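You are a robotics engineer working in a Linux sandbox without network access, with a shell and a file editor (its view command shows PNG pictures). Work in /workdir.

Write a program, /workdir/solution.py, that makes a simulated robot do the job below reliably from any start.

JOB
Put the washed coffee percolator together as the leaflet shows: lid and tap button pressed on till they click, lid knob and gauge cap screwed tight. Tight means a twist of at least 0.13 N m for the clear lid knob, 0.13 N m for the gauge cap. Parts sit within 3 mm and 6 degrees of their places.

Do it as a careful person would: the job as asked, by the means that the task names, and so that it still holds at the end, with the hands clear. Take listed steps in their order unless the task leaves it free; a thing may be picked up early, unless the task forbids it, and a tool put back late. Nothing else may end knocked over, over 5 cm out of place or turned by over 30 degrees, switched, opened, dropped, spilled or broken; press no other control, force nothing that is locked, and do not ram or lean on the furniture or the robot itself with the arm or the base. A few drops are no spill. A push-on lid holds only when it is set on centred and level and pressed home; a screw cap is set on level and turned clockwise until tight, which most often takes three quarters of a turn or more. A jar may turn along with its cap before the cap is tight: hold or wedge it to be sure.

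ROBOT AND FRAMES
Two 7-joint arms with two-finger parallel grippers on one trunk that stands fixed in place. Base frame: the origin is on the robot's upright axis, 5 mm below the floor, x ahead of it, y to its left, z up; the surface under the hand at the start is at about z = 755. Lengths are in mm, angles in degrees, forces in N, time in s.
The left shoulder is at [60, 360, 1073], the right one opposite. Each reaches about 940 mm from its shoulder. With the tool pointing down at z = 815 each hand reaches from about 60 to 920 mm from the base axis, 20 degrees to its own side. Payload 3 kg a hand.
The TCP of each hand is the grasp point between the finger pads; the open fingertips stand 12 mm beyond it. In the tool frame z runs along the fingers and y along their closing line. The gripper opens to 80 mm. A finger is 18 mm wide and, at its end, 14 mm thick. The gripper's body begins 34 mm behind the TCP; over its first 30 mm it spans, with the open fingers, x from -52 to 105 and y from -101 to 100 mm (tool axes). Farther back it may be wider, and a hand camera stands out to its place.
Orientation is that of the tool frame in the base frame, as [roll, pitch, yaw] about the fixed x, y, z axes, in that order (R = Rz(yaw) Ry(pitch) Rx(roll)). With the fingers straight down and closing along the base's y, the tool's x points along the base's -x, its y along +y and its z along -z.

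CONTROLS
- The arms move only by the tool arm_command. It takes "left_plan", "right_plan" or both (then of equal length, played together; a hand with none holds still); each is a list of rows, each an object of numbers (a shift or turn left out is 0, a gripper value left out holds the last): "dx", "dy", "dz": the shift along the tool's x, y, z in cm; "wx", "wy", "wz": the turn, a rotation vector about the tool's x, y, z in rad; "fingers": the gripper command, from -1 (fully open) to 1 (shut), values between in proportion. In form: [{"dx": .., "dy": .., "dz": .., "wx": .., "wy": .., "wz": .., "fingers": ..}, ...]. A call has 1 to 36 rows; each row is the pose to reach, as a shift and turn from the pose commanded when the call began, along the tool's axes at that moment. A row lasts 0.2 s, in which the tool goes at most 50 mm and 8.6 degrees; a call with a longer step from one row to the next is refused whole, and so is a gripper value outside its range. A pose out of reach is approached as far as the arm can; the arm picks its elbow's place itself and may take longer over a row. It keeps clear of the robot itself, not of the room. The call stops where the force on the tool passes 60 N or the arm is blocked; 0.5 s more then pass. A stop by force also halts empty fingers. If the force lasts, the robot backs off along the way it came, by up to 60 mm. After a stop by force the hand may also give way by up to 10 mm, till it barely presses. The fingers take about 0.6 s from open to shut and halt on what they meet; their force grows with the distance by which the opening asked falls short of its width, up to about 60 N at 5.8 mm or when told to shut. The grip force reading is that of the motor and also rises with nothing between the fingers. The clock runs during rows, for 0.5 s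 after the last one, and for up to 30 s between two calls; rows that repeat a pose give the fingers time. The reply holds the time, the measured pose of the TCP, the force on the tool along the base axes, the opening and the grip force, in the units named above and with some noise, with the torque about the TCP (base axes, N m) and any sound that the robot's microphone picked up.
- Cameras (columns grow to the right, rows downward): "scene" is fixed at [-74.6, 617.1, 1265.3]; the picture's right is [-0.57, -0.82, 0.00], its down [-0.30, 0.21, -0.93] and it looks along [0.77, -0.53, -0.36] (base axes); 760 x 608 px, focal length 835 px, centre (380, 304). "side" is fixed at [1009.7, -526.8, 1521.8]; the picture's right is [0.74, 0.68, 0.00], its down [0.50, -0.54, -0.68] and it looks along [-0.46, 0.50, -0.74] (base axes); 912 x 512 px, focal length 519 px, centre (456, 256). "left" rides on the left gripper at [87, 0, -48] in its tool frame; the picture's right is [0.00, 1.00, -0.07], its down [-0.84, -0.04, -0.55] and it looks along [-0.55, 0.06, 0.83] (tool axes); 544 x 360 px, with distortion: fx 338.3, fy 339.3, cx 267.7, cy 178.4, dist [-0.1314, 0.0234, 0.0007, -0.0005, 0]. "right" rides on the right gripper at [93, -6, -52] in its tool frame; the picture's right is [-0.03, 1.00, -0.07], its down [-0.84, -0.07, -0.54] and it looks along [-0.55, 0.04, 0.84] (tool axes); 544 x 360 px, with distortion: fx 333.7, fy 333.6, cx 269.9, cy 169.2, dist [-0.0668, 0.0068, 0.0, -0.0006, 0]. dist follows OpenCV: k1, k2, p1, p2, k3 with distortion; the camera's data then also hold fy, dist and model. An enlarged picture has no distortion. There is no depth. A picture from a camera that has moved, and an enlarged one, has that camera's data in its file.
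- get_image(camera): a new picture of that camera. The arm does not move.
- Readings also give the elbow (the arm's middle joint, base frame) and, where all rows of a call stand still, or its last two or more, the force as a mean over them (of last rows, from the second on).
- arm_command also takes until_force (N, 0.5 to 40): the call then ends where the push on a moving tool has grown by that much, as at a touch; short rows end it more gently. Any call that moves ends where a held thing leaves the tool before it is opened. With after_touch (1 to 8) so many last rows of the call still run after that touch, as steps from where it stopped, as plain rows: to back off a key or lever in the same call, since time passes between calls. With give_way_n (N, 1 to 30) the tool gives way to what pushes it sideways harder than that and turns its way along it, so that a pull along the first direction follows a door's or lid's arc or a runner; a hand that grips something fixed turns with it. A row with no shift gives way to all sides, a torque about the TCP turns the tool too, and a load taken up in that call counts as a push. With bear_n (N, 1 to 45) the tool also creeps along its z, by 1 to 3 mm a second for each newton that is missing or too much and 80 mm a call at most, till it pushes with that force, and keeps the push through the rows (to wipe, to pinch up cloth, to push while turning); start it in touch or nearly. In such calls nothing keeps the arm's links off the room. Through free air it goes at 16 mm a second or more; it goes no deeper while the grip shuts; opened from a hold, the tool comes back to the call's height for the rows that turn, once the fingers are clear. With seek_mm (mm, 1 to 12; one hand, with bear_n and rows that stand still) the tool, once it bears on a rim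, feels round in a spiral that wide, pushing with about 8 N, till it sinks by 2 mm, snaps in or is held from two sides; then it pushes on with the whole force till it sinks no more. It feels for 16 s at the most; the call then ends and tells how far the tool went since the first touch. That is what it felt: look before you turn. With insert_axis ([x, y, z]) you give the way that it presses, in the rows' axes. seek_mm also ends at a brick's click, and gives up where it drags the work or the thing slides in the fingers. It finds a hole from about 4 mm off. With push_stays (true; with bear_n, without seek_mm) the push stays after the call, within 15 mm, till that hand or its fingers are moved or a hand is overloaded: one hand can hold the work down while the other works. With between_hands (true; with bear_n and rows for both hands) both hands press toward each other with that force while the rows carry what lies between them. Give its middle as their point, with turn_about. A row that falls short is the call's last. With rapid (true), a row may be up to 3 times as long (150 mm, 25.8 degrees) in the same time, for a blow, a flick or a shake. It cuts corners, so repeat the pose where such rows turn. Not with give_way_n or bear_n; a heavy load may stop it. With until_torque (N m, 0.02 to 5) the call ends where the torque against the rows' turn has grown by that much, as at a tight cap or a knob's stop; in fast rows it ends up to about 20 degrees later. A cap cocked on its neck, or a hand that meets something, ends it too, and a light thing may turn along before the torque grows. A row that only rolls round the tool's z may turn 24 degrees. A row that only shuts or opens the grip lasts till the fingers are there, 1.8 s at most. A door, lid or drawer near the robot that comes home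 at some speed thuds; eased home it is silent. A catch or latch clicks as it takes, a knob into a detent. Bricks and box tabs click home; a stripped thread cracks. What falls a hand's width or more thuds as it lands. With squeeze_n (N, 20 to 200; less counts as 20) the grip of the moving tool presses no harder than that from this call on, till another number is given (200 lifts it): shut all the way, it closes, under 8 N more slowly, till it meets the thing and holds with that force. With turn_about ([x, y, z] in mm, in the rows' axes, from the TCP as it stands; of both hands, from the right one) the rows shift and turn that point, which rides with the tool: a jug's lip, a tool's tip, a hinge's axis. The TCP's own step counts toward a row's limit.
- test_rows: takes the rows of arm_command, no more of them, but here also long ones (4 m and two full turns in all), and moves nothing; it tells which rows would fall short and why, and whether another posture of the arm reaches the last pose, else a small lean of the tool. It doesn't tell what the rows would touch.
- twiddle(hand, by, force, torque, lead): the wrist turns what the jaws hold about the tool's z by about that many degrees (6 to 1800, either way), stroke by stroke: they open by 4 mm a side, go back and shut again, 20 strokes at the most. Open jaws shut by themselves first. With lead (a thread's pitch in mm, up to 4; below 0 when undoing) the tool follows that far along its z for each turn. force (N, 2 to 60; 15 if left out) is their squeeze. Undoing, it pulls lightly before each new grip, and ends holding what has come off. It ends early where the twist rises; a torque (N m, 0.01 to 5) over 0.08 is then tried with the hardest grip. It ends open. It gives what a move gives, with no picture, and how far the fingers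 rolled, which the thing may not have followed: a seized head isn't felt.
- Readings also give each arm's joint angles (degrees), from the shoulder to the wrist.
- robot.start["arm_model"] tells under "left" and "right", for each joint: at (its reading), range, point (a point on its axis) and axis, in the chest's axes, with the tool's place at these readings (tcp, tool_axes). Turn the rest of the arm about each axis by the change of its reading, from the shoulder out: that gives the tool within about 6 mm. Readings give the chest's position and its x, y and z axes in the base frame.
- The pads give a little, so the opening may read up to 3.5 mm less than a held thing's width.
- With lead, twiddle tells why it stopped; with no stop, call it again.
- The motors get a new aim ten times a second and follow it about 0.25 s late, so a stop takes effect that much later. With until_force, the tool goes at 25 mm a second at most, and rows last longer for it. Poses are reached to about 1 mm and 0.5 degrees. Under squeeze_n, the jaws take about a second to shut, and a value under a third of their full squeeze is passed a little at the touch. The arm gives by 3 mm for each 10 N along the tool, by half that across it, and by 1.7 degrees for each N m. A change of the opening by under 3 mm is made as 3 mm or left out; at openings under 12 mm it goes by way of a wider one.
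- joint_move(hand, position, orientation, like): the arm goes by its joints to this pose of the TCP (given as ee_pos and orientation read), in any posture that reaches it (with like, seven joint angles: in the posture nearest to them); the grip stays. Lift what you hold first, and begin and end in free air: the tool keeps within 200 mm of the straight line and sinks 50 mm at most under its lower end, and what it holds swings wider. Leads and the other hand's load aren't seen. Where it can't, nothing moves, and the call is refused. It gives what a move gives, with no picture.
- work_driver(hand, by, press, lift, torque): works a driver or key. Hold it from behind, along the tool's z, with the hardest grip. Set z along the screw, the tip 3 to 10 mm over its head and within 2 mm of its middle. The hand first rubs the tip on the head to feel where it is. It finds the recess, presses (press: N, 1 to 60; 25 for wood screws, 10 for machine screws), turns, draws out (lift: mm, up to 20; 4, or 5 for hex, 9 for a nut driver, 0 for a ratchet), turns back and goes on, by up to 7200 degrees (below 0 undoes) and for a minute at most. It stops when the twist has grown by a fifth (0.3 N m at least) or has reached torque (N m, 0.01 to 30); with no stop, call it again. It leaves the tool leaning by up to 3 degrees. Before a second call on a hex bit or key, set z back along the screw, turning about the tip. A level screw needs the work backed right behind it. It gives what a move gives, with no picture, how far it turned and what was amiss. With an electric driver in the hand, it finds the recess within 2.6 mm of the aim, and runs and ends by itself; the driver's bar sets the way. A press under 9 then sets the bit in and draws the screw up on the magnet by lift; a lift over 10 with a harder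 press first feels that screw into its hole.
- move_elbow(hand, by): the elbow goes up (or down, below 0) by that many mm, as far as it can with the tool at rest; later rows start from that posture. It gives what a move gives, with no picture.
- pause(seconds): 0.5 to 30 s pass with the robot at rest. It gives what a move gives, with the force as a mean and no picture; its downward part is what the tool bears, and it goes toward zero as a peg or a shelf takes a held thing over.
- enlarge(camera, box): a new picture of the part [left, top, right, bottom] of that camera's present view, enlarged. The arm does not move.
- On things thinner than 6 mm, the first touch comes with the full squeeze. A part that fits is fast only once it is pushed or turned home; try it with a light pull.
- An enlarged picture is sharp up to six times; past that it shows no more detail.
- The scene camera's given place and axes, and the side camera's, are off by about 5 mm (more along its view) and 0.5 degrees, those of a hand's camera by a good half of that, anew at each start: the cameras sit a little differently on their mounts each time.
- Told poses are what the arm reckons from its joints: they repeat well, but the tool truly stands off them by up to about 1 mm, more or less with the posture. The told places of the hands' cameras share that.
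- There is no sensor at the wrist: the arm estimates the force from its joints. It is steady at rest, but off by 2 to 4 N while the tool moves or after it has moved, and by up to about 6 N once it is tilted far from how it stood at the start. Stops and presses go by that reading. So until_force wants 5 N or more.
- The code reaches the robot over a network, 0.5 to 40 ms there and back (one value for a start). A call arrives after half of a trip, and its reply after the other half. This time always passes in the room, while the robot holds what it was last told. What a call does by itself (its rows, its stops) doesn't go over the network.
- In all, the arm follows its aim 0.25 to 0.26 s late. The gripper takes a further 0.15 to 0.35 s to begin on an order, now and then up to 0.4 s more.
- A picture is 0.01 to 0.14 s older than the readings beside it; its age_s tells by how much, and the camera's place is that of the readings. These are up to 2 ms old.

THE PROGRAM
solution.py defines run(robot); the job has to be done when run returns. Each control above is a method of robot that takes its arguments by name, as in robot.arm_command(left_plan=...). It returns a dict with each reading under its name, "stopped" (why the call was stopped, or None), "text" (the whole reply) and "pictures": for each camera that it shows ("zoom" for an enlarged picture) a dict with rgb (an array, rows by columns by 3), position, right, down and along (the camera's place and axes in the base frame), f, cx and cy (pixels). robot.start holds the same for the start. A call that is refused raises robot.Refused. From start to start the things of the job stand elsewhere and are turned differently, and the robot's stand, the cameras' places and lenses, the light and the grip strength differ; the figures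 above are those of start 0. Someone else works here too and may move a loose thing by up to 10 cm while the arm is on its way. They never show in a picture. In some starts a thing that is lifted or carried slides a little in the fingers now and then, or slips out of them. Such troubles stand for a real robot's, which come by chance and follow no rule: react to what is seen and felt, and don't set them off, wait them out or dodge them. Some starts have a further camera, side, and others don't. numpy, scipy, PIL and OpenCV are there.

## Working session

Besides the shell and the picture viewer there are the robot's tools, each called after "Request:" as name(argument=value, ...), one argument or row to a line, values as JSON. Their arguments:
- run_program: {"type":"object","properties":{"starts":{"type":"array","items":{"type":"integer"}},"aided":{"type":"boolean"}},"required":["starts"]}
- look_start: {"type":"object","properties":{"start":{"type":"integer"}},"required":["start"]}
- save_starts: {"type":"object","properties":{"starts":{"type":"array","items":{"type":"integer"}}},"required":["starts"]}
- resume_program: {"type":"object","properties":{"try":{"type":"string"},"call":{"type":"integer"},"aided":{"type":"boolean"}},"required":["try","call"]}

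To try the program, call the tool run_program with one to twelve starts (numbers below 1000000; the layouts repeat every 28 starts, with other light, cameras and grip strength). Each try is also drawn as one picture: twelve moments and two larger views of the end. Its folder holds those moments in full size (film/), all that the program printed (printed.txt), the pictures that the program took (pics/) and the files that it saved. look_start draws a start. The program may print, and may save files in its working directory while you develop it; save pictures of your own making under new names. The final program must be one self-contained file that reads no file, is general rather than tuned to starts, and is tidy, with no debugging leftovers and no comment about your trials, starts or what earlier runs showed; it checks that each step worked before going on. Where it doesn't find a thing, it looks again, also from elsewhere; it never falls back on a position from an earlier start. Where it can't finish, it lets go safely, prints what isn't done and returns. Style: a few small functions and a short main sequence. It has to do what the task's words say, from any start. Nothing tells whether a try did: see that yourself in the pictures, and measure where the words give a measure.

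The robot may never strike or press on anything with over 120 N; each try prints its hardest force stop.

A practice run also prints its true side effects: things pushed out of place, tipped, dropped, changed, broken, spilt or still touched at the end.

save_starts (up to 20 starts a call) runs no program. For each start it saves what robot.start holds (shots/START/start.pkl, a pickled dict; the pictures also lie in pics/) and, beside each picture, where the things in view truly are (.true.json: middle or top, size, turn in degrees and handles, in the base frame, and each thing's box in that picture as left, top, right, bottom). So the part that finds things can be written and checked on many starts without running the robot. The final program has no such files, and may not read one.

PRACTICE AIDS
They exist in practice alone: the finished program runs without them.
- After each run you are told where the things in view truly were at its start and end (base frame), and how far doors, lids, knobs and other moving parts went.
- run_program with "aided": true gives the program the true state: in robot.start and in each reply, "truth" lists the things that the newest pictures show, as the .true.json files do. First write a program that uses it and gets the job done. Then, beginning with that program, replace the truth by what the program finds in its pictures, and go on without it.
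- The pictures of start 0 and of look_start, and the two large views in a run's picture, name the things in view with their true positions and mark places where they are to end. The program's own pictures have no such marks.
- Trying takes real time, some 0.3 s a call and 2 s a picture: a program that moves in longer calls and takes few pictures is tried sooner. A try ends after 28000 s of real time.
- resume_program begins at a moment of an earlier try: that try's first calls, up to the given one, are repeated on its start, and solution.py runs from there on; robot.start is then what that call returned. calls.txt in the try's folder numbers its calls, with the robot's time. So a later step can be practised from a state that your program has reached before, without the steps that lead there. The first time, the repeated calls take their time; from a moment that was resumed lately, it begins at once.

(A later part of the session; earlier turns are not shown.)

```bash
cd /workdir; mkdir -p dev; cat > dev/tab.py <<'E'
import json,pickle,collections
D=collections.defaultdict(list)
for s in range(28):
    T=json.load(open(f'shots/{s}/pics/000_scene.true.json'))['things']
    for t in T: D[t['name']].append((s,t))
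for n,l in D.items():
    print('==',n,len(l))
    if len(l)<20: continue
    print('; '.join(f"{s}:{[int(x) for x in t['centre'][:2]]} {[int(x) for x in t.get('size',[])]} y{int(t.get('yaw',0))} z{int(t['foot_top_z'][0])}".replace(', ',',')+(f" TILT{t['tilt']}" if t['tilt'] else '') for s,t in l))
E
python3 dev/tab.py
python3 - <<'E'
import cv2,numpy as np
for k in range(2):
    ims=[cv2.resize(cv2.imread(f'/workdir/shots/{s}/pics/000_scene.png'),(608,486)) for s in range(1+k*6,7+k*6)]
    cv2.imwrite(f'/workdir/dev/m{k}.png',np.vstack([np.hstack(ims[i*3:i*3+3]) for i in range(2)]))
E
```

```text
== coffee percolator 28
0:[643,19] [195,190,201] y-103 z755; 1:[633,146] [200,196,206] y-77 z741; 2:[730,100] [208,203,214] y-80 z756; 3:[705,-68] [203,198,209] y-88 z750; 4:[472,-65] [200,195,206] y-90 z753; 5:[583,11] [201,196,207] y-99 z745; 6:[723,96] [194,190,200] y-69 z754; 7:[591,-7] [202,198,209] y-102 z748; 8:[429,-87] [199,194,205] y-82 z746; 9:[574,142] [202,197,208] y-103 z741; 10:[686,61] [195,191,201] y-89 z754; 11:[553,116] [195,191,201] y-89 z757; 12:[696,83] [207,202,213] y87 z747; 13:[744,99] [202,197,208] y-101 z758; 14:[645,46] [205,200,211] y-80 z741; 15:[547,140] [203,199,209] y-96 z751; 16:[613,97] [204,199,210] y-81 z744; 17:[467,-12] [204,200,211] y-77 z744; 18:[690,-92] [198,194,204] y-111 z743; 19:[675,-110] [199,194,205] y-104 z743; 20:[579,-131] [209,204,215] y-109 z757; 21:[629,77] [201,197,208] y-76 z749; 22:[686,-19] [200,196,206] y-93 z747; 23:[589,154] [198,194,204] y-88 z757; 24:[661,-27] [203,198,209] y178 z745; 25:[661,6] [198,194,204] y-99 z746; 26:[656,18] [208,203,214] y-104 z741; 27:[730,-12] [200,196,207] y-107 z751
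== pump stem 28
0:[598,340] [37,37,155] y171 z761; 1:[615,361] [38,38,159] y7 z746; 2:[585,321] [40,40,165] y30 z761; 3:[637,228] [39,39,161] y-31 z755; 4:[667,-329] [38,38,159] y-154 z758; 5:[648,380] [38,38,160] y163 z750; 6:[712,403] [37,37,155] y108 z748 TILT92; 7:[577,-189] [39,39,161] y59 z753; 8:[380,-375] [38,38,158] y-1 z751; 9:[670,-207] [39,39,160] y-50 z746; 10:[756,241] [37,37,155] y132 z760; 11:[672,370] [37,37,155] y105 z762; 12:[875,366] [40,40,164] y-71 z752; 13:[789,-106] [39,39,161] y-133 z763; 14:[672,401] [39,39,163] y-52 z746; 15:[468,312] [39,39,162] y-91 z756 TILT72; 16:[648,455] [39,39,162] y63 z734 TILT94; 17:[418,-375] [39,39,163] y160 z749; 18:[732,206] [38,38,158] y96 z748; 19:[591,198] [38,38,158] y162 z748; 20:[586,204] [40,40,166] y170 z762; 21:[527,-149] [39,39,160] y50 z754; 22:[662,-175] [38,38,159] y-9 z752; 23:[694,-201] [38,38,158] y84 z761; 24:[703,278] [39,39,161] y-41 z750; 25:[598,309] [38,38,158] y176 z750; 26:[560,-305] [40,40,165] y-82 z745; 27:[771,339] [38,38,159] y-175 z756
== basket spring 28
0:[502,253] [16,16,19] y120 z761; 1:[650,323] [17,17,19] y98 z746; 2:[640,284] [18,18,20] y126 z761; 3:[791,66] [17,17,19] y166 z755; 4:[460,-243] [17,17,19] y110 z758; 5:[528,219] [17,17,19] y-141 z750; 6:[807,254] [16,16,19] y84 z759; 7:[519,-393] [17,17,19] y-96 z753; 8:[623,-388] [17,17,19] y116 z751; 9:[752,-26] [17,17,19] y-142 z746; 10:[555,250] [16,16,19] y-23 z760; 11:[445,337] [16,16,19] y-139 z762; 12:[745,214] [17,17,20] y-56 z753; 13:[612,196] [17,17,19] y-156 z758; 14:[740,202] [17,17,20] y146 z741; 15:[432,194] [17,17,19] y-174 z751; 16:[538,281] [17,17,20] y89 z749; 17:[353,-82] [17,17,20] y-174 z744; 18:[656,107] [17,17,19] y-96 z748; 19:[526,-167] [17,17,19] y73 z743; 20:[719,-142] [18,18,20] y117 z757; 21:[757,-252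] [17,17,19] y115 z754; 22:[555,-323] [17,17,19] y-26 z752; 23:[743,-42] [17,17,19] y-18 z761; 24:[705,131] [17,17,19] y-95 z750; 25:[536,159] [17,17,19] y51 z750; 26:[538,82] [18,18,20] y72 z741; 27:[666,180] [17,17,19] y-4 z756
== brass collar 28
0:[724,253] [26,26,9] y-82 z761; 1:[503,476] [27,27,10] y-64 z746; 2:[753,427] [28,28,10] y-133 z761; 3:[585,247] [27,27,10] y151 z755; 4:[552,-381] [27,27,10] y-80 z758; 5:[511,395] [27,27,10] y54 z750; 6:[604,292] [26,26,9] y93 z759; 7:[763,-354] [27,27,10] y-64 z753; 8:[265,49] [27,27,10] y-3 z752 TILT1; 9:[764,-207] [27,27,10] y-33 z746; 10:[772,382] [26,26,9] y-26 z760; 11:[525,476] [26,26,9] y44 z762; 12:[826,441] [28,28,10] y102 z752; 13:[635,-137] [27,27,10] y168 z763; 14:[555,430] [28,28,10] y179 z746; 15:[676,369] [27,27,10] y-62 z757; 16:[613,457] [27,27,10] y33 z749; 17:[398,-245] [27,27,10] y174 z749; 18:[784,271] [27,27,10] y95 z748; 19:[718,185] [27,27,10] y-4 z748; 20:[548,145] [28,28,10] y156 z762; 21:[554,-237] [27,27,10] y2 z754; 22:[618,-221] [27,27,10] y79 z752; 23:[591,-99] [27,27,10] y81 z761; 24:[879,169] [27,27,10] y75 z750; 25:[797,170] [27,27,10] y170 z750; 26:[566,-179] [28,28,10] y-26 z745; 27:[612,296] [27,27,10] y-152 z756
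== coffee basket 28
0:[626,245] [97,97,41] y-14 z761; 1:[481,339] [100,100,42] y-114 z746; 2:[719,346] [103,103,44] y41 z761; 3:[727,124] [101,101,43] y75 z755; 4:[550,-255] [100,100,42] y178 z758; 5:[621,286] [100,100,42] y130 z750; 6:[687,288] [97,97,41] y-83 z759; 7:[587,-315] [101,101,43] y75 z753; 8:[438,-291] [99,99,42] y-179 z751; 9:[670,-90] [100,100,43] y155 z746; 10:[648,263] [97,97,41] y-108 z760; 11:[542,370] [97,97,41] y-61 z762; 12:[695,338] [103,103,44] y-136 z752; 13:[806,-231] [101,101,43] y-101 z763; 14:[624,299] [102,102,43] y-171 z746; 15:[528,331] [101,101,43] y-44 z757; 16:[693,307] [102,102,43] y-127 z749; 17:[529,-221] [102,102,43] y122 z749; 18:[754,117] [99,99,42] y-96 z748; 19:[660,65] [99,99,42] y147 z748; 20:[672,92] [104,104,44] y-138 z762; 21:[649,-243] [100,100,42] y-91 z754; 22:[676,-287] [100,100,42] y-97 z752; 23:[671,-96] [99,99,42] y62 z761; 24:[780,186] [101,101,43] y-46 z750; 25:[626,207] [99,99,42] y-144 z750; 26:[649,-170] [104,104,44] y-85 z745; 27:[759,220] [100,100,42] y154 z756
== spreader plate 28
0:[755,350] [101,101,17] y-16 z761; 1:[678,477] [104,104,17] y-144 z744 TILT3; 2:[834,467] [107,107,18] y127 z761; 3:[813,249] [105,105,17] y142 z750 TILT5; 4:[459,-350] [103,103,17] y130 z758; 5:[739,304] [104,104,17] y-56 z750; 6:[725,424] [101,101,17] y17 z757 TILT5; 7:[701,-210] [105,105,17] y-85 z753; 8:[547,-252] [103,103,17] y-71 z751; 9:[553,-107] [104,104,17] y-155 z746; 10:[661,379] [101,101,17] y161 z760; 11:[669,452] [101,101,17] y25 z762; 12:[858,278] [107,107,18] y-103 z752; 13:[870,-132] [105,105,17] y-81 z763; 14:[760,398] [106,106,18] y-10 z746; 15:[590,452] [105,105,18] y-20 z757; 16:[699,415] [106,106,18] y99 z749; 17:[547,-338] [106,106,18] y-24 z749; 18:[902,211] [103,103,17] y-35 z743 TILT5; 19:[817,77] [103,103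,17] y-87 z748; 20:[673,225] [108,108,18] y76 z762; 21:[745,-138] [104,104,17] y49 z754; 22:[787,-243] [104,104,17] y-158 z752; 23:[543,-169] [103,103,17] y-113 z761; 24:[872,288] [105,105,17] y-89 z750; 25:[727,298] [103,103,17] y126 z750; 26:[688,-289] [108,108,18] y-27 z745; 27:[915,304] [104,104,17] y-110 z756
== gauge tube 28
0:[666,-297] [11,11,127] y17 z760; 1:[570,-155] [12,12,130] y62 z746; 2:[744,-236] [12,12,135] y-154 z761; 3:[603,-378] [12,12,132] y97 z754; 4:[634,277] [11,11,130] y-27 z758; 5:[502,-347] [12,12,131] y131 z749; 6:[720,-219] [11,11,127] y3 z759; 7:[545,175] [12,12,132] y71 z753; 8:[367,144] [11,11,129] y13 z751; 9:[685,456] [12,12,131] y12 z746; 10:[543,-276] [11,11,127] y72 z759; 11:[657,-200] [11,11,127] y142 z762; 12:[744,-208] [12,12,135] y177 z752; 13:[701,277] [12,12,132] y-104 z763; 14:[557,-287] [12,12,134] y-105 z746; 15:[568,-208] [12,12,132] y132 z756; 16:[538,-275] [12,12,133] y9 z749; 17:[542,306] [12,12,133] y-75 z748; 18:[645,-431] [11,11,129] y-3 z748; 19:[654,-435] [11,11,130] y136 z748; 20:[499,-460] [12,12,136] y20 z762; 21:[622,290] [12,12,131] y-169 z754; 22:[687,175] [12,12,130] y146 z752; 23:[649,491] [11,11,129] y145 z761; 24:[678,-325] [12,12,132] y-171 z750; 25:[666,-335] [11,11,129] y165 z751; 26:[739,319] [12,12,135] y56 z746; 27:[734,-308] [12,12,131] y-120 z756
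== percolator lid 28
0:[775,-223] [136,136,32] y-179 z760; 1:[725,-54] [140,140,33] y123 z746; 2:[854,-114] [145,145,34] y167 z761; 3:[749,-278] [142,142,33] y32 z754; 4:[456,229] [140,140,33] y-135 z758; 5:[645,-267] [140,140,33] y11 z749; 6:[827,-161] [136,136,32] y-3 z759; 7:[687,282] [142,142,33] y0 z753; 8:[451,237] [139,139,32] y-162 z751; 9:[537,385] [141,141,33] y-167 z746; 10:[700,-189] [137,137,32] y-135 z759; 11:[710,-74] [136,136,32] y100 z762; 12:[866,-94] [145,145,34] y172 z752; 13:[844,365] [141,141,33] y-5 z763; 14:[678,-191] [143,143,33] y-130 z746; 15:[670,-82] [142,142,33] y-99 z756; 16:[690,-211] [143,143,33] y-75 z749; 17:[397,232] [143,143,33] y24 z748; 18:[804,-359] [139,139,32] y-152 z748; 19:[746,-370] [139,139,32] y-79 z748; 20:[669,-415] [146,146,34] y-47 z762; 21:[769,342] [141,141,33] y-112 z754; 22:[814,270] [140,140,33] y-116 z752; 23:[527,389] [139,139,32] y-64 z761; 24:[776,-283] [142,142,33] y-55 z750; 25:[772,-261] [139,139,32] y-31 z751; 26:[620,241] [145,145,34] y-65 z746; 27:[838,-243] [140,140,33] y48 z756
== clear lid knob 28
0:[641,-216] [35,35,28] y-79 z760; 1:[591,-30] [36,36,29] y149 z746; 2:[705,-127] [38,38,30] y-15 z761; 3:[622,-220] [37,37,29] y-65 z754; 4:[589,159] [36,36,29] y123 z758; 5:[508,-217] [37,37,29] y-140 z749; 6:[728,-100] [35,35,28] y-19 z759; 7:[540,321] [37,37,29] y104 z753; 8:[340,238] [36,36,29] y-66 z751; 9:[673,341] [37,37,29] y-26 z746; 10:[572,-152] [36,36,28] y27 z759; 11:[604,-112] [36,36,28] y175 z762; 12:[720,-109] [38,38,30] y-72 z752; 13:[724,415] [37,37,29] y-66 z763; 14:[568,-110] [37,37,29] y-178 z746; 15:[558,-59] [37,37,29] y-12 z756; 16:[580,-147] [37,37,29] y32 z749; 17:[517,178] [37,37,29] y42 z748; 18:[660,-299] [36,36,29] y112 z748; 19:[611,-324] [36,36,29] y45 z748; 20:[559,-346] [38,38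,30] y86 z762; 21:[622,406] [37,37,29] y175 z754; 22:[705,292] [36,36,29] y124 z752; 23:[623,362] [36,36,29] y-39 z761; 24:[660,-227] [37,37,29] y-53 z750; 25:[638,-194] [36,36,29] y96 z751; 26:[732,204] [38,38,30] y31 z746; 27:[692,-188] [36,36,29] y-94 z756
== gauge cap 28
0:[596,-239] [26,26,26] y-122 z760; 1:[538,-139] [27,27,27] y-157 z746; 2:[673,-243] [28,28,28] y-174 z761; 3:[561,-351] [27,27,27] y-94 z754; 4:[669,194] [27,27,27] y62 z758; 5:[448,-329] [27,27,27] y-108 z749; 6:[655,-212] [26,26,26] y-58 z759; 7:[512,173] [27,27,27] y39 z753; 8:[293,157] [27,27,27] y-28 z751; 9:[716,472] [27,27,27] y171 z746; 10:[500,-221] [26,26,26] y-168 z759; 11:[564,-212] [26,26,26] y-80 z762; 12:[697,-196] [28,28,28] y-132 z752; 13:[618,326] [27,27,27] y-126 z763; 14:[496,-248] [28,28,28] y176 z746; 15:[500,-181] [27,27,27] y145 z756; 16:[484,-213] [27,27,27] y-80 z749; 17:[603,298] [27,27,27] y-26 z748; 18:[625,-370] [27,27,27] y15 z748; 19:[558,-325] [27,27,27] y-32 z748; 20:[461,-424] [28,28,28] y49 z762; 21:[549,315] [27,27,27] y-165 z754; 22:[632,213] [27,27,27] y-32 z752; 23:[677,464] [27,27,27] y139 z761; 24:[583,-314] [27,27,27] y105 z750; 25:[588,-329] [27,27,27] y-32 z751; 26:[805,330] [28,28,28] y-21 z746; 27:[671,-293] [27,27,27] y-6 z756
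== tap button 28
0:[632,-287] [24,24,21] y14 z760; 1:[535,-56] [25,25,22] y-54 z746; 2:[640,-163] [26,26,23] y-131 z761; 3:[576,-248] [25,25,22] y-47 z754; 4:[638,140] [25,25,22] y-109 z758; 5:[443,-214] [25,25,22] y140 z749; 6:[645,-127] [24,24,21] y-169 z759; 7:[476,260] [25,25,22] y-146 z753; 8:[283,243] [25,25,22] y121 z751; 9:[741,388] [25,25,22] y102 z746; 10:[492,-116] [24,24,22] y109 z759; 11:[544,-152] [24,24,22] y-99 z762; 12:[650,-115] [26,26,23] y-35 z752; 13:[645,395] [25,25,22] y-164 z763; 14:[483,-136] [26,26,23] y-129 z746; 15:[477,-98] [25,25,22] y-32 z756; 16:[496,-134] [25,25,22] y-165 z749; 17:[593,228] [25,25,23] y-102 z748; 18:[591,-301] [25,25,22] y98 z748; 19:[563,-427] [25,25,22] y-102 z748; 20:[481,-307] [26,26,23] y-120 z762; 21:[548,355] [25,25,22] y-28 z754; 22:[636,307] [25,25,22] y110 z752; 23:[712,375] [25,25,22] y9 z761; 24:[597,-230] [25,25,22] y43 z750; 25:[572,-248] [25,25,22] y122 z751; 26:[796,235] [26,26,23] y-119 z746; 27:[639,-223] [25,25,22] y-35 z756
== green parts tray 51
0:[718,-239] [233,327,23] y-73 z755; 0:[634,311] [238,353,15] y-87 z755; 1:[557,413] [264,350,14] y-83 z741; 1:[648,-83] [240,336,24] y-85 z741; 2:[736,403] [251,369,13] y-82 z756; 2:[796,-163] [249,348,25] y-74 z756; 3:[691,-309] [243,340,24] y-91 z750; 4:[551,216] [239,335,24] y72 z753; 4:[544,-328] [267,329,14] y79 z753; 5:[576,-291] [240,337,24] y-93 z745; 5:[635,295] [236,349,14] y-99 z745; 6:[689,341] [253,323,13] y-83 z754; 6:[776,-166] [233,326,23] y-86 z754; 7:[616,238] [242,340,24] y-85 z748; 7:[613,-271] [266,327,13] y-85 z748; 8:[472,-329] [244,336,13] y-71 z746; 8:[408,198] [238,333,24] y-79 z746; 9:[628,404] [242,338,24] y101 z741; 10:[620,-203] [234,327,23] y-101 z754; 10:[665,307] [264,348,14] y-93 z754; 11:[672,-126] [234,327,23] y-69 z757; 11:[585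,423] [243,362,15] y-93 z757; 12:[799,-148] [248,347,25] y-78 z747; 12:[748,334] [241,339,14] y-86 z747; 14:[693,341] [237,371,14] y-87 z741; 14:[628,-201] [246,344,25] y-87 z741; 15:[621,-115] [244,341,24] y-75 z751; 15:[540,399] [258,325,15] y-89 z751; 16:[616,-204] [244,342,24] y-103 z744; 16:[699,359] [234,349,15] y-96 z744; 17:[477,240] [245,343,24] y100 z744; 17:[540,-267] [254,341,14] y94 z744; 18:[769,170] [262,335,13] y-96 z743; 18:[731,-353] [238,333,24] y-91 z743; 19:[693,-389] [238,334,24] y-90 z743; 20:[676,158] [265,335,13] y-92 z757; 20:[601,-406] [250,350,25] y-107 z757; 21:[656,-199] [268,332,13] y-86 z749; 21:[681,327] [241,338,24] y-91 z749; 22:[760,245] [240,336,24] y-86 z747; 22:[694,-263] [253,344,15] y-98 z747; 23:[586,416] [238,333,24] y98 z756; 23:[656,-131] [246,356,14] y92 z756; 24:[719,-278] [243,340,24] y-95 z745; 24:[796,223] [256,333,13] y-94 z745; 25:[650,261] [240,328,13] y-91 z746; 25:[703,-284] [238,333,24] y-92 z746; 26:[704,-239] [259,352,13] y93 z741; 26:[680,270] [249,349,25] y93 z741; 27:[780,-253] [240,336,24] y-77 z751; 27:[784,268] [268,378,13] y-86 z751
== coffee percolator leaflet 22
0:[883,41] [420,155,283] y-84 z900; 1:[834,197] [420,155,283] y-83 z886; 2:[1001,138] [420,155,283] y-84 z901; 4:[761,-59] [420,155,283] y-95 z898; 5:[846,-5] [420,155,283] y-93 z890; 7:[841,-24] [420,155,283] y-94 z893; 8:[675,-44] [420,155,283] y-85 z891; 9:[865,150] [420,155,283] y-88 z886; 10:[883,34] [420,155,283] y-95 z899; 11:[848,161] [420,155,283] y-84 z902; 12:[1004,131] [420,155,283] y-83 z892; 14:[894,47] [420,155,283] y-95 z886; 15:[822,158] [420,155,283] y-85 z896; 16:[873,57] [420,155,283] y-93 z889; 17:[730,2] [420,155,283] y-83 z889; 18:[992,-103] [420,155,283] y-96 z888; 20:[846,-157] [420,155,283] y-97 z902; 21:[910,54] [420,155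,283] y-94 z894; 23:[859,186] [420,155,283] y-84 z901; 24:[994,-45] [420,155,283] y-97 z890; 25:[912,21] [420,155,283] y-89 z891; 26:[933,19] [420,155,283] y-87 z886
== mash mill crank 3
== cheese bowl 3
== cheese grater crank 4
```

View /workdir/dev/m0.png

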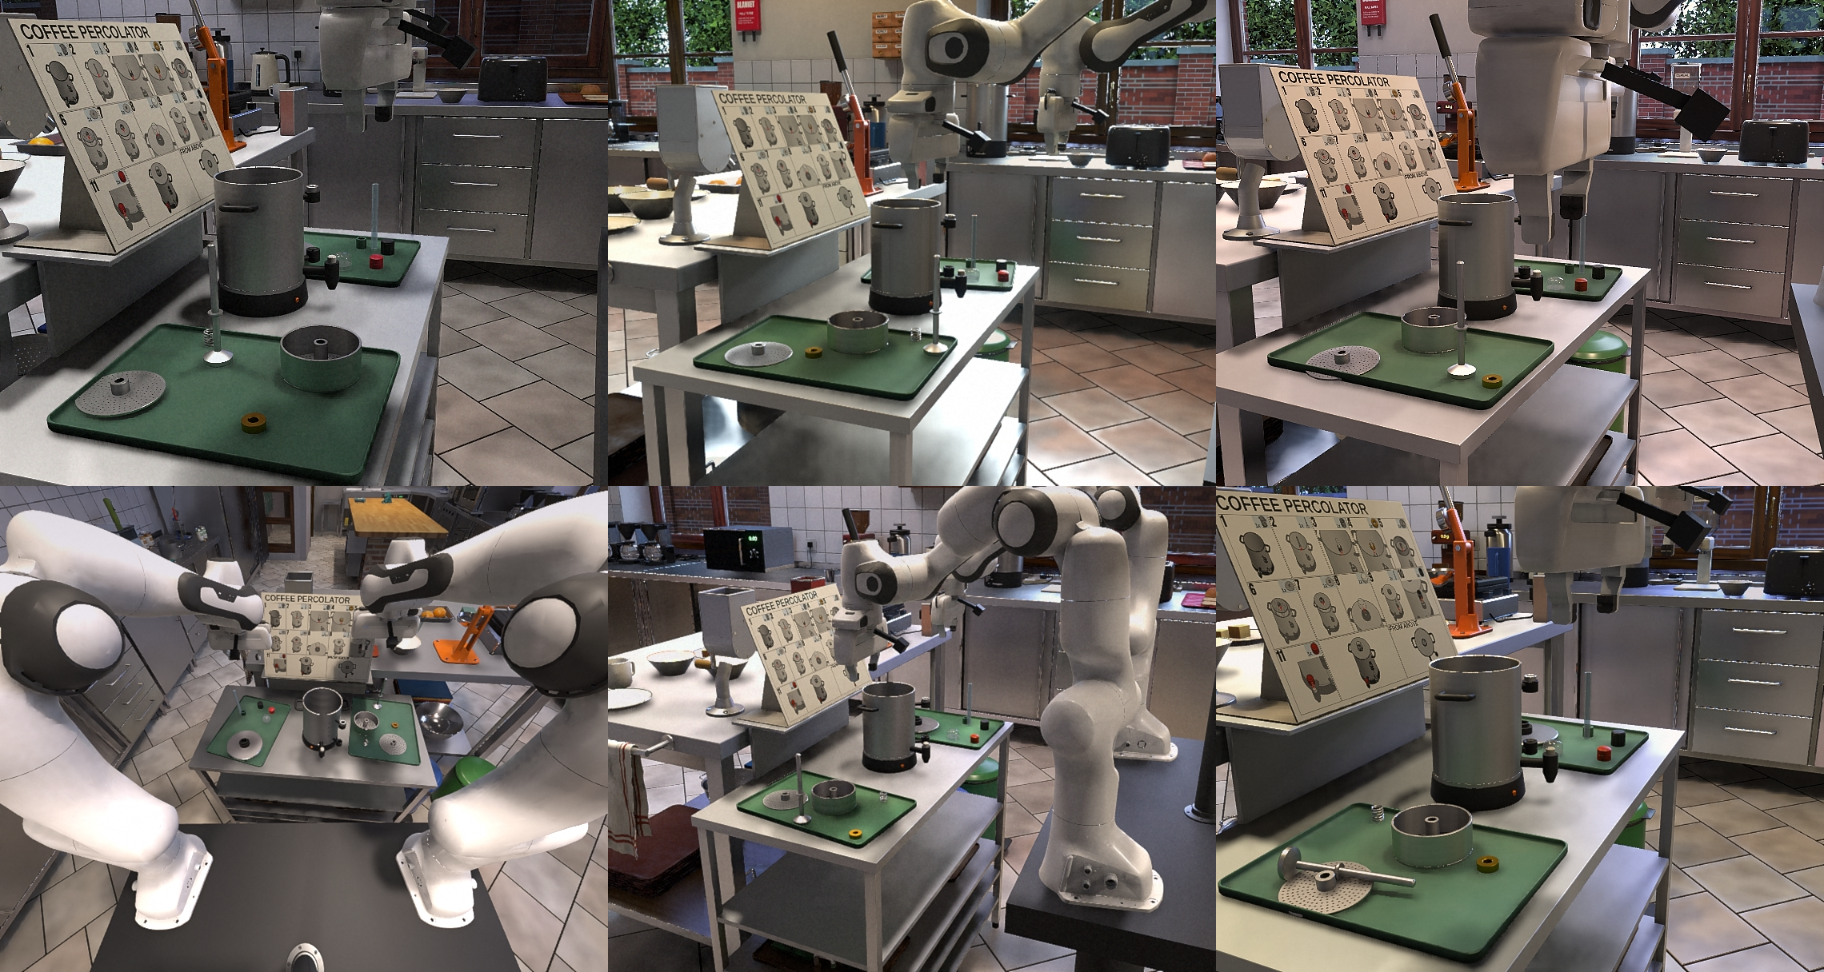

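```bash
cd /workdir; cat > solution.py <<'E'
import numpy as np, cv2
def run(robot):
    T={t['name']:t for t in robot.start['truth']} if isinstance(robot.start['truth'],list) else robot.start['truth']
    print(robot.start['truth'])
    r=robot.get_image(camera='scene')
    print(r['text']); print(r.keys()); print(r['truth'])
    for i,b in enumerate([[0,10,310,320],[0,10,160,170],[130,30,290,190],[40,130,200,290],[150,120,310,280],[80,190,220,330],[250,200,440,400]]):
        r=robot.enlarge(camera='scene',box=b)
        p=r['pictures']['zoom']; print({k:(v if k!='rgb' else v.shape) for k,v in p.items()})
E
```

```text
(no output)
```

Request:
run_program(
  starts=[1],
  aided=true,
)

```text
start 1: the program ran to its end; ended at 0 s after 8 calls; force stops 0; side effects: none; picture: runs/003_start1/film.png
truly, at the start (base frame, mm): coffee percolator middle [633.0, 146.0, 844.0], turned -77.0 degrees; pump stem middle [615.0, 361.0, 826.0], turned 7.0 degrees; basket spring middle [650.0, 323.0, 756.0], turned 98.0 degrees; brass collar middle [503.0, 476.0, 751.0], turned -64.0 degrees; coffee basket middle [481.0, 339.0, 767.0], turned -114.0 degrees; spreader plate middle [678.0, 477.0, 757.0], turned -144.0 degrees; gauge tube middle [570.0, -155.0, 811.0], turned 62.0 degrees; percolator lid middle [725.0, -54.0, 762.0], turned 123.0 degrees; clear lid knob middle [591.0, -30.0, 760.0], turned 149.0 degrees; gauge cap middle [538.0, -139.0, 759.0], turned -157.0 degrees; tap button middle [535.0, -56.0, 757.0], turned -54.0 degrees; green parts tray middle [557.0, 413.0, 748.0], turned -83.0 degrees; green parts tray middle [648.0, -83.0, 753.0], turned -85.0 degrees; coffee percolator leaflet middle [834.0, 197.0, 1028.0], turned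 -83.0 degrees
truly, at the end (base frame, mm): coffee percolator middle [633.0, 146.0, 844.0], turned -77.0 degrees; pump stem middle [615.0, 361.0, 826.0], turned 7.0 degrees; basket spring middle [650.0, 323.0, 756.0], turned 98.0 degrees; brass collar middle [503.0, 476.0, 751.0], turned -64.0 degrees; coffee basket middle [481.0, 339.0, 767.0], turned -114.0 degrees; spreader plate middle [678.0, 477.0, 757.0], turned -144.0 degrees; gauge tube middle [570.0, -155.0, 811.0], turned 62.0 degrees; percolator lid middle [725.0, -54.0, 762.0], turned 123.0 degrees; clear lid knob middle [591.0, -30.0, 760.0], turned 149.0 degrees; gauge cap middle [538.0, -139.0, 759.0], turned -157.0 degrees; tap button middle [535.0, -56.0, 757.0], turned -54.0 degrees; green parts tray middle [557.0, 413.0, 748.0], turned -83.0 degrees; green parts tray middle [648.0, -83.0, 753.0], turned -85.0 degrees; coffee percolator leaflet middle [834.0, 197.0, 1028.0], turned -83.0 degrees
-139.0, 759.0], 'size': [27.0, 27.0, 27.0], 'yaw': -157.0, 'tilt': 0, 'foot_top_z': [746.0, 773.0]}, {'name': 'tap button', 'centre': [535.0, -56.0, 757.0], 'size': [25.0, 25.0, 22.0], 'yaw': -54.0, 'tilt': 0, 'foot_top_z': [746.0, 768.0]}, {'name': 'green parts tray', 'centre': [557.0, 413.0, 748.0], 'size': [264.0, 350.0, 14.0], 'yaw': -83.0, 'tilt': 0, 'foot_top_z': [741.0, 755.0]}, {'name': 'green parts tray', 'centre': [648.0, -83.0, 753.0], 'size': [240.0, 336.0, 24.0], 'yaw': -85.0, 'tilt': 0, 'foot_top_z': [741.0, 765.0]}, {'name': 'coffee percolator leaflet', 'centre': [834.0, 197.0, 1028.0], 'size': [420.0, 155.0, 283.0], 'yaw': -83.0, 'tilt': 0, 'foot_top_z': [886.0, 1169.0]}]
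{'position': array([ 205.7, 1002.1, 1146. ]), 'right': array([-0.9176, -0.3975,  0.    ]), 'down': array([-0.118 ,  0.2725, -0.9549]), 'along': array([ 0.3796, -0.8762, -0.297 ]), 'f': 1598.6, 'cx': 745.3, 'cy': 576.6, 'age_s': 0.093, 'rgb': (608, 760, 3)}
{'position': array([ 205.7, 1002.1, 1146. ]), 'right': array([-0.9176, -0.3975,  0.    ]), 'down': array([-0.118 ,  0.2725, -0.9549]), 'along': array([ 0.3796, -0.8762, -0.297 ]), 'f': 3097.3, 'cx': 1444.0, 'cy': 1117.2, 'age_s': 0.046, 'rgb': (608, 760, 3)}
{'position': array([ 205.7, 1002.1, 1146. ]), 'right': array([-0.9176, -0.3975,  0.    ]), 'down': array([-0.118 ,  0.2725, -0.9549]), 'along': array([ 0.3796, -0.8762, -0.297 ]), 'f': 3097.3, 'cx': 1026.0, 'cy': 1041.2, 'age_s': 0.066, 'rgb': (608, 760, 3)}
{'position': array([ 205.7, 1002.1, 1146. ]), 'right': array([-0.9176, -0.3975,  0.    ]), 'down': array([-0.118 ,  0.2725, -0.9549]), 'along': array([ 0.3796, -0.8762, -0.297 ]), 'f': 3097.3, 'cx': 1368.0, 'cy': 661.2, 'age_s': 0.086, 'rgb': (608, 760, 3)}
{'position': array([ 205.7, 1002.1, 1146. ]), 'right': array([-0.9176, -0.3975,  0.    ]), 'down': array([-0.118 ,  0.2725, -0.9549]), 'along': array([ 0.3796, -0.8762, -0.297 ]), 'f': 3097.3, 'cx': 950.0, 'cy': 699.2, 'age_s': 0.096, 'rgb': (608, 760, 3)}
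{'position': array([ 205.7, 1002.1, 1146. ]), 'right': array([-0.9176, -0.3975,  0.    ]), 'down': array([-0.118 ,  0.2725, -0.9549]), 'along': array([ 0.3796, -0.8762, -0.297 ]), 'f': 3539.8, 'cx': 1378.9, 'cy': 495.1, 'age_s': 0.05, 'rgb': (608, 760, 3)}
{'position': array([ 205.7, 1002.1, 1146. ]), 'right': array([-0.9176, -0.3975,  0.    ]), 'down': array([-0.118 ,  0.2725, -0.9549]), 'along': array([ 0.3796, -0.8762, -0.297 ]), 'f': 2477.9, 'cx': 486.4, 'cy': 316.2, 'age_s': 0.07, 'rgb': (608, 760, 3)}
```

```bash
cd /workdir; ls -R runs/003_start1; cat runs/003_start1/calls.txt; grep -v centre runs/003_start1/printed.txt | head -30; cat > dev/mont.py <<'E'
import sys,cv2,numpy as np
# usage: mont.py out cols width files...
out,cols,w=sys.argv[1],int(sys.argv[2]),int(sys.argv[3])
ims=[]
for f in sys.argv[4:]:
    im=cv2.imread(f); im=cv2.resize(im,(w,int(im.shape[0]*w/im.shape[1])),interpolation=cv2.INTER_AREA if w<im.shape[1] else cv2.INTER_CUBIC)
    p=f.split('/'); lab=(p[1][:14]+' ' if len(p)>2 else '')+p[-1][:-4]
    cv2.putText(im,lab,(3,12),0,0.42,(0,0,0),3);cv2.putText(im,lab,(3,12),0,0.42,(0,255,255),1); ims.append(im)
h=max(i.shape[0] for i in ims)
ims=[np.vstack([i,np.zeros((h-i.shape[0],w,3),np.uint8)]) for i in ims]
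while len(ims)%cols: ims.append(np.zeros_like(ims[0]))
cv2.imwrite(out,np.vstack([np.hstack(ims[i:i+cols]) for i in range(0,len(ims),cols)]))
E
python3 dev/mont.py dev/m.png 2 760 $(ls runs/003_start1/pics/*zoom.png | sed -n '2,5p'); python3 dev/mont.py dev/m1.png 2 760 $(ls runs/003_start1/pics/*zoom.png | sed -n '6,7p')
```

```text
runs/003_start1:
calls.txt
film
film.png
pics
printed.txt
solution.py

runs/003_start1/film:
00_0s.png
01_0s.png
02_0s.png
03_0s.png
04_0s.png
05_0s.png
06_0s.png
07_0s.png
08_0s.png
09_0s.png
10_0s.png
11_0s.png

runs/003_start1/pics:
000_left.json
000_left.png
000_right.json
000_right.png
000_scene.json
000_scene.png
000_side.json
000_side.png
001_scene.json
001_scene.png
002_zoom.json
002_zoom.png
003_zoom.json
003_zoom.png
004_zoom.json
004_zoom.png
005_zoom.json
005_zoom.png
006_zoom.json
006_zoom.png
007_zoom.json
007_zoom.png
008_zoom.json
008_zoom.png
1 0.1 s get_image
2 0.1 s enlarge
3 0.1 s enlarge
4 0.1 s enlarge
5 0.2 s enlarge
6 0.2 s enlarge
7 0.2 s enlarge
8 0.2 s enlarge
taken
dict_keys(['stopped', 'text', 'taken', 'truth', 'pictures'])
{'position': array([ 205.7, 1002.1, 1146. ]), 'right': array([-0.9176, -0.3975,  0.    ]), 'down': array([-0.118 ,  0.2725, -0.9549]), 'along': array([ 0.3796, -0.8762, -0.297 ]), 'f': 1598.6, 'cx': 745.3, 'cy': 576.6, 'age_s': 0.093, 'rgb': (608, 760, 3)}
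{'position': array([ 205.7, 1002.1, 1146. ]), 'right': array([-0.9176, -0.3975,  0.    ]), 'down': array([-0.118 ,  0.2725, -0.9549]), 'along': array([ 0.3796, -0.8762, -0.297 ]), 'f': 3097.3, 'cx': 1444.0, 'cy': 1117.2, 'age_s': 0.046, 'rgb': (608, 760, 3)}
{'position': array([ 205.7, 1002.1, 1146. ]), 'right': array([-0.9176, -0.3975,  0.    ]), 'down': array([-0.118 ,  0.2725, -0.9549]), 'along': array([ 0.3796, -0.8762, -0.297 ]), 'f': 3097.3, 'cx': 1026.0, 'cy': 1041.2, 'age_s': 0.066, 'rgb': (608, 760, 3)}
{'position': array([ 205.7, 1002.1, 1146. ]), 'right': array([-0.9176, -0.3975,  0.    ]), 'down': array([-0.118 ,  0.2725, -0.9549]), 'along': array([ 0.3796, -0.8762, -0.297 ]), 'f': 3097.3, 'cx': 1368.0, 'cy': 661.2, 'age_s': 0.086, 'rgb': (608, 760, 3)}
{'position': array([ 205.7, 1002.1, 1146. ]), 'right': array([-0.9176, -0.3975,  0.    ]), 'down': array([-0.118 ,  0.2725, -0.9549]), 'along': array([ 0.3796, -0.8762, -0.297 ]), 'f': 3097.3, 'cx': 950.0, 'cy': 699.2, 'age_s': 0.096, 'rgb': (608, 760, 3)}
{'position': array([ 205.7, 1002.1, 1146. ]), 'right': array([-0.9176, -0.3975,  0.    ]), 'down': array([-0.118 ,  0.2725, -0.9549]), 'along': array([ 0.3796, -0.8762, -0.297 ]), 'f': 3539.8, 'cx': 1378.9, 'cy': 495.1, 'age_s': 0.05, 'rgb': (608, 760, 3)}
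{'position': array([ 205.7, 1002.1, 1146. ]), 'right': array([-0.9176, -0.3975,  0.    ]), 'down': array([-0.118 ,  0.2725, -0.9549]), 'along': array([ 0.3796, -0.8762, -0.297 ]), 'f': 2477.9, 'cx': 486.4, 'cy': 316.2, 'age_s': 0.07, 'rgb': (608, 760, 3)}
```

View /workdir/dev/m.png

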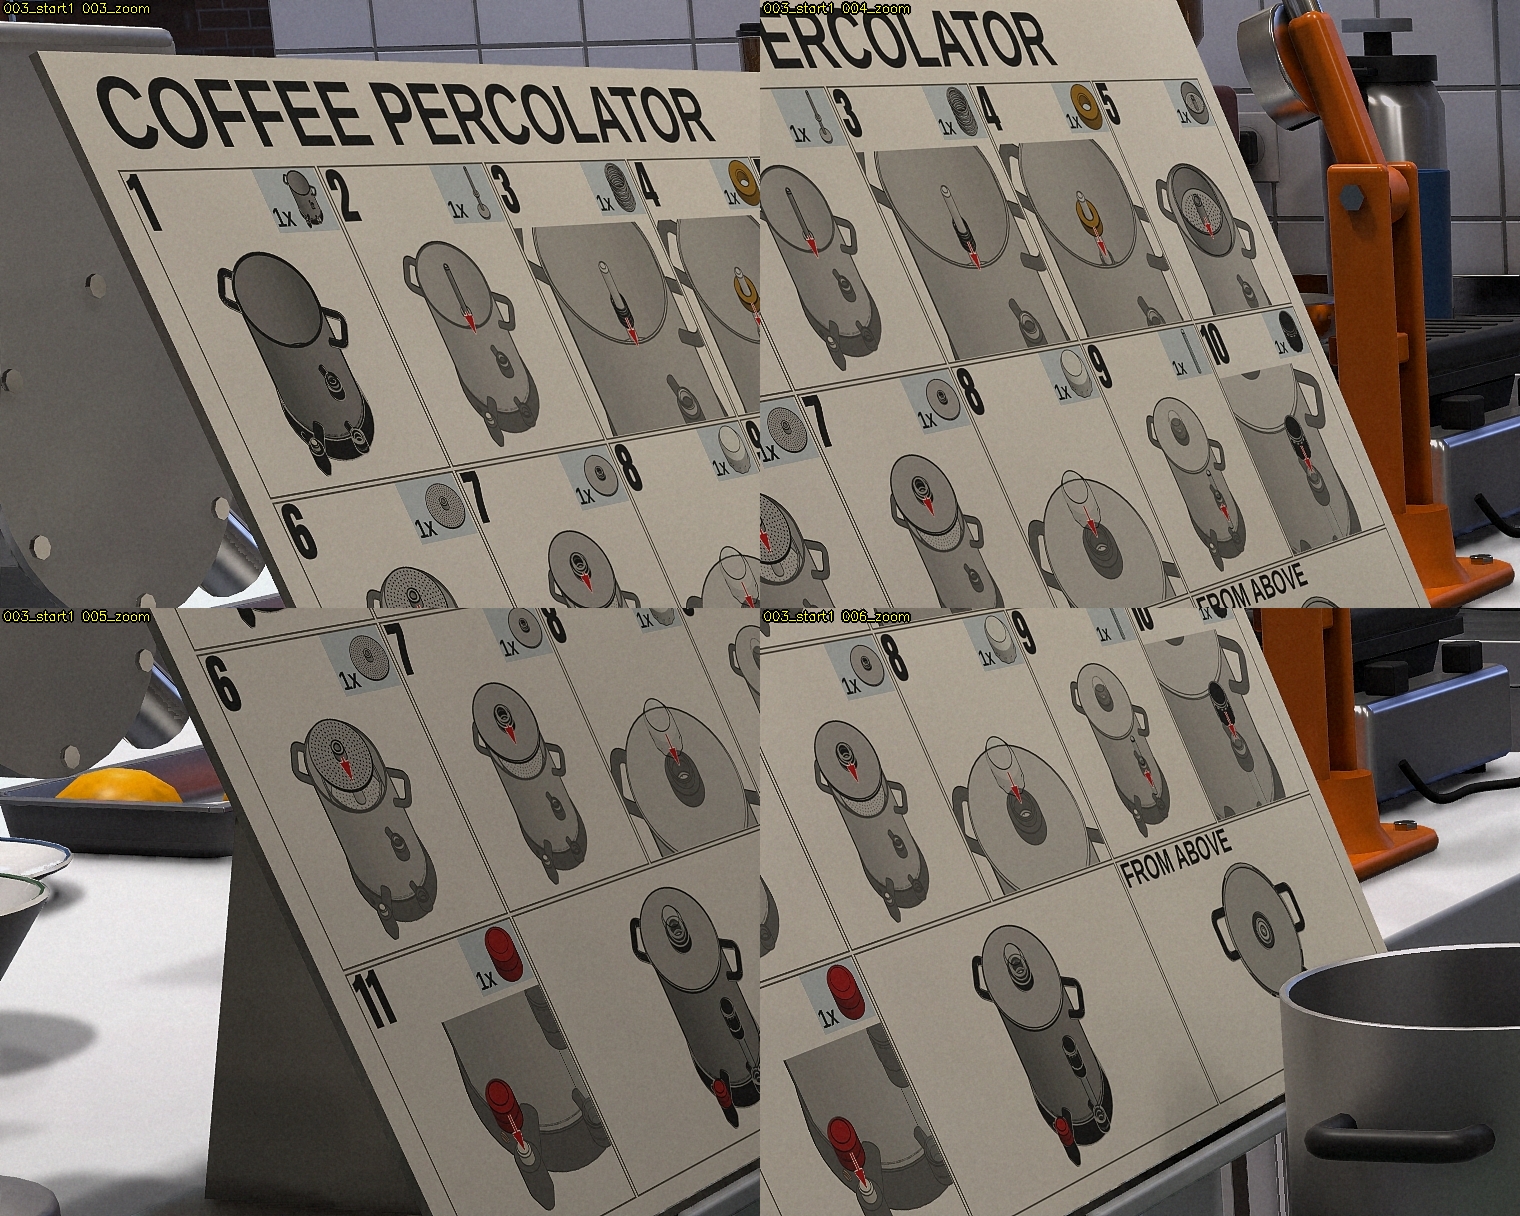

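View /workdir/dev/m1.png

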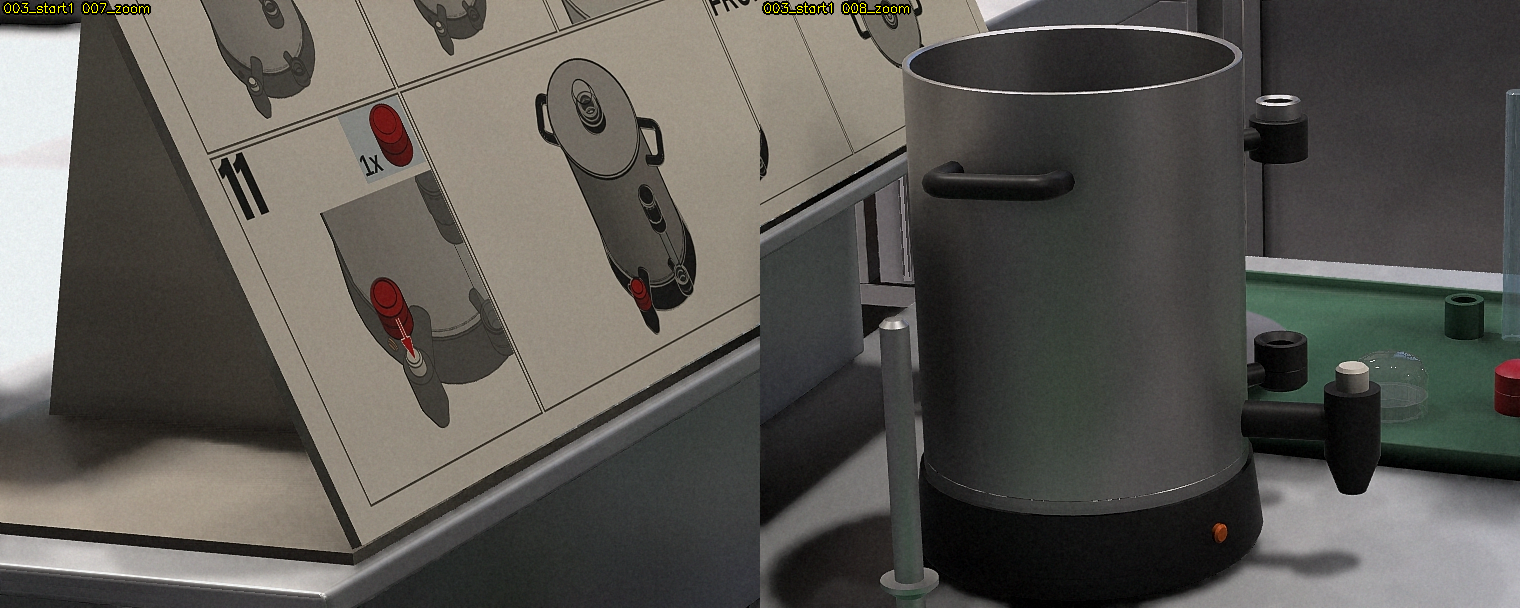

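```bash
cd /workdir; cat > dev/leaf.py <<'E'
import json,pickle,cv2,numpy as np
ims=[]
for s in range(28):
    st=pickle.load(open(f'shots/{s}/start.pkl','rb'))
    L=None
    for c in st['pictures']:
        for t in json.load(open(f'shots/{s}/pics/000_{c}.true.json'))['things']:
            if 'leaflet' in t['name']: L=t
    p=st['pictures']['scene']
    print(s,p['position'].round(),p['f'],p['rgb'].shape[:2],'side',st['pictures']['side']['position'].round() if 'side' in st['pictures'] else None, st['left_ee_pos'],st['right_ee_pos'],st['left_orientation'][2],L and L['centre'], st['pictures']['left']['f'],st['pictures']['left']['rgb'].shape[:2])
    if L is None: continue
    y=np.radians(L['yaw']); ex=np.array([np.cos(y),np.sin(y),0]); ey=np.array([-np.sin(y),np.cos(y),0])
    up=ey*np.sin(np.radians(27))+np.array([0,0,1])*np.cos(np.radians(27))
    u,v=np.meshgrid(np.arange(-220,220,1.),np.arange(170,-130,-1.))
    P=np.array(L['centre'])+u[...,None]*ex+v[...,None]*up-ey*10-p['position']
    z=P@p['along']; mx=p['cx']+p['f']*(P@p['right'])/z; my=p['cy']+p['f']*(P@p['down'])/z
    im=cv2.remap(p['rgb'][...,::-1].copy(),mx.astype('f'),my.astype('f'),cv2.INTER_CUBIC)
    cv2.putText(im,str(s),(3,20),0,0.7,(0,255,255),2); ims.append(cv2.resize(im,(352,240)))
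while len(ims)%5: ims.append(ims[0]*0)
cv2.imwrite('dev/m.png',np.vstack([np.hstack(ims[i:i+5]) for i in range(0,len(ims),5)]))
E
python3 dev/leaf.py
```

```text
0 [ -75.  617. 1265.] 835.2 (608, 760) side [1010. -527. 1522.] [635.7, 253.4, 1078.5] [573.5, -241.6, 1043.9] -180.0 [883.0, 41.0, 1042.0] 338.3 (360, 544)
1 [ 206. 1002. 1146.] 815.1 (608, 760) side [-350. 1200. 1906.] [427.5, 318.8, 1061.5] [546.8, -115.7, 1094.0] -179.9 [834.0, 197.0, 1028.0] 309.9 (360, 544)
2 [ 147. 1261. 1164.] 835.2 (608, 760) side [ 287. 1060. 1722.] [637.9, 250.7, 1038.0] [547.9, -228.5, 1069.9] 180.0 [1001.0, 138.0, 1043.0] 323.7 (360, 544)
3 [ 303. 1022. 1124.] 835.2 (608, 760) side [ 500.  770. 1675.] [409.9, 591.9, 1051.1] [554.8, -365.8, 1104.4] -180.0 None 304.0 (360, 544)
4 [-8.500e+01 -1.000e+00  1.508e+03] 293.3 (608, 760) side [ 966.  344. 1569.] [631.7, 205.0, 1043.8] [626.7, -254.0, 1083.8] 180.0 [761.0, -59.0, 1040.0] 369.6 (360, 544)
5 [ -67. 1488. 1448.] 835.2 (608, 760) side [ 127. -660. 1393.] [593.4, 170.8, 1042.6] [582.6, -369.6, 1030.3] 179.8 [846.0, -5.0, 1031.0] 301.6 (360, 544)
6 [ 212.  871. 1134.] 835.2 (608, 760) side [1178.  506. 1576.] [485.2, 291.1, 1065.6] [587.4, -180.3, 1104.5] 180.0 None 285.0 (360, 544)
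7 [ 305. -851. 1260.] 704.6 (608, 760) side [1326. -757. 2220.] [557.5, 272.6, 1039.2] [517.3, -196.7, 1101.9] 180.0 [841.0, -24.0, 1035.0] 341.7 (360, 544)
8 [ -89.  -10. 1502.] 382.4 (608, 760) side [ 107. -731. 1520.] [566.3, 159.2, 1088.6] [545.9, -237.5, 1094.7] -180.0 [675.0, -44.0, 1033.0] 306.5 (360, 544)
9 [  730. -1342.  1263.] 835.2 (608, 760) side [ 201. -526. 1740.] [468.6, 309.8, 1023.1] [433.6, -551.5, 1064.3] -179.9 [865.0, 150.0, 1027.0] 325.1 (360, 544)
10 [ 426.  913. 1330.] 703.4 (608, 760) side [ 216. 1430. 1881.] [523.1, 252.9, 1110.4] [603.9, -277.8, 1095.9] -179.9 [883.0, 34.0, 1041.0] 344.6 (360, 544)
11 [-106.  680. 1301.] 793.1 (608, 760) side [1017.  217. 1662.] [440.1, 268.8, 1127.9] [533.2, -196.1, 1097.3] 179.9 [848.0, 161.0, 1044.0] 307.5 (360, 544)
12 [-163.  856. 1388.] 835.2 (608, 760) side [1126. -528. 1371.] [587.4, 228.8, 1112.1] [609.9, -258.5, 1028.2] -180.0 [1004.0, 131.0, 1034.0] 350.5 (360, 544)
13 [  12.  685. 1197.] 631.4 (608, 760) side [ 483.  681. 1622.] [478.9, 295.7, 1112.7] [426.8, -564.6, 1079.1] 180.0 None 297.6 (360, 544)
14 [ -89. 1106. 1276.] 835.2 (608, 760) side [1044. -654. 1848.] [645.5, 255.3, 1021.5] [582.7, -280.0, 1066.1] -179.9 [894.0, 47.0, 1028.0] 339.7 (360, 544)
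15 [   8.  856. 1271.] 816.3 (608, 760) side [1063.  670. 1920.] [447.1, 306.3, 1103.0] [615.0, -176.0, 1054.6] -180.0 [822.0, 158.0, 1038.0] 320.0 (360, 544)
16 [   8. 1254. 1182.] 835.2 (608, 760) side [1130.  122. 1681.] [622.0, 240.0, 1091.9] [592.2, -248.1, 1101.1] -180.0 [873.0, 57.0, 1031.0] 304.7 (360, 544)
17 [ 250.  192. 1828.] 659.3 (608, 760) side [  26.  631. 1464.] [575.3, 360.2, 1100.8] [536.3, -154.6, 1123.8] -179.9 [730.0, 2.0, 1030.0] 350.9 (360, 544)
18 [ 179.  663. 1252.] 735.5 (608, 760) side [ 359. -645. 1608.] [672.0, 144.6, 1100.5] [422.5, -331.4, 1027.2] -180.0 [992.0, -103.0, 1030.0] 309.7 (360, 544)
19 [ -39.  799. 1214.] 835.2 (608, 760) side [ 430.  722. 1688.] [443.6, 529.9, 1046.0] [524.8, -384.6, 1124.5] 179.9 None 329.8 (360, 544)
20 [ -16. -832. 1181.] 832.5 (608, 760) side [ 163. -784. 1997.] [479.5, 75.1, 1048.9] [356.9, -373.7, 1103.9] -180.0 [846.0, -157.0, 1043.0] 320.5 (360, 544)
21 [  35.  718. 1123.] 835.2 (608, 760) side [1037.  500. 1566.] [483.9, 316.0, 1058.5] [642.5, -197.9, 1041.5] -180.0 [910.0, 54.0, 1036.0] 341.4 (360, 544)
22 [  -3. -537. 1274.] 777.9 (608, 760) side [ 961. -683. 1919.] [618.0, 306.8, 1081.9] [599.0, -281.0, 1121.7] 180.0 None 341.2 (360, 544)
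23 [ 722.  913. 1248.] 682.5 (608, 760) side [ 348. -339. 1635.] [473.5, 322.6, 1033.7] [405.7, -61.4, 1113.3] -180.0 [859.0, 186.0, 1043.0] 290.8 (360, 544)
24 [ 138.  717. 1177.] 762.8 (608, 760) side [ 892. -531. 1662.] [660.5, 133.3, 1087.8] [509.6, -326.2, 1043.0] 180.0 [994.0, -45.0, 1032.0] 331.6 (360, 544)
25 [ 111.  791. 1164.] 835.2 (608, 760) side [ 798. -542. 1678.] [550.7, 150.1, 1041.1] [556.3, -337.8, 1062.0] -180.0 [912.0, 21.0, 1032.0] 350.6 (360, 544)
26 [ 235.  763. 1243.] 754.9 (608, 760) side [1088.  104. 1673.] [477.3, 280.5, 1126.0] [535.7, -194.0, 1041.2] -180.0 [933.0, 19.0, 1027.0] 352.6 (360, 544)
27 [ 137.  756. 1115.] 788.6 (608, 760) side [ 509. -521. 1679.] [557.8, 230.9, 1098.9] [550.1, -285.3, 1035.8] -180.0 None 334.1 (360, 544)
```

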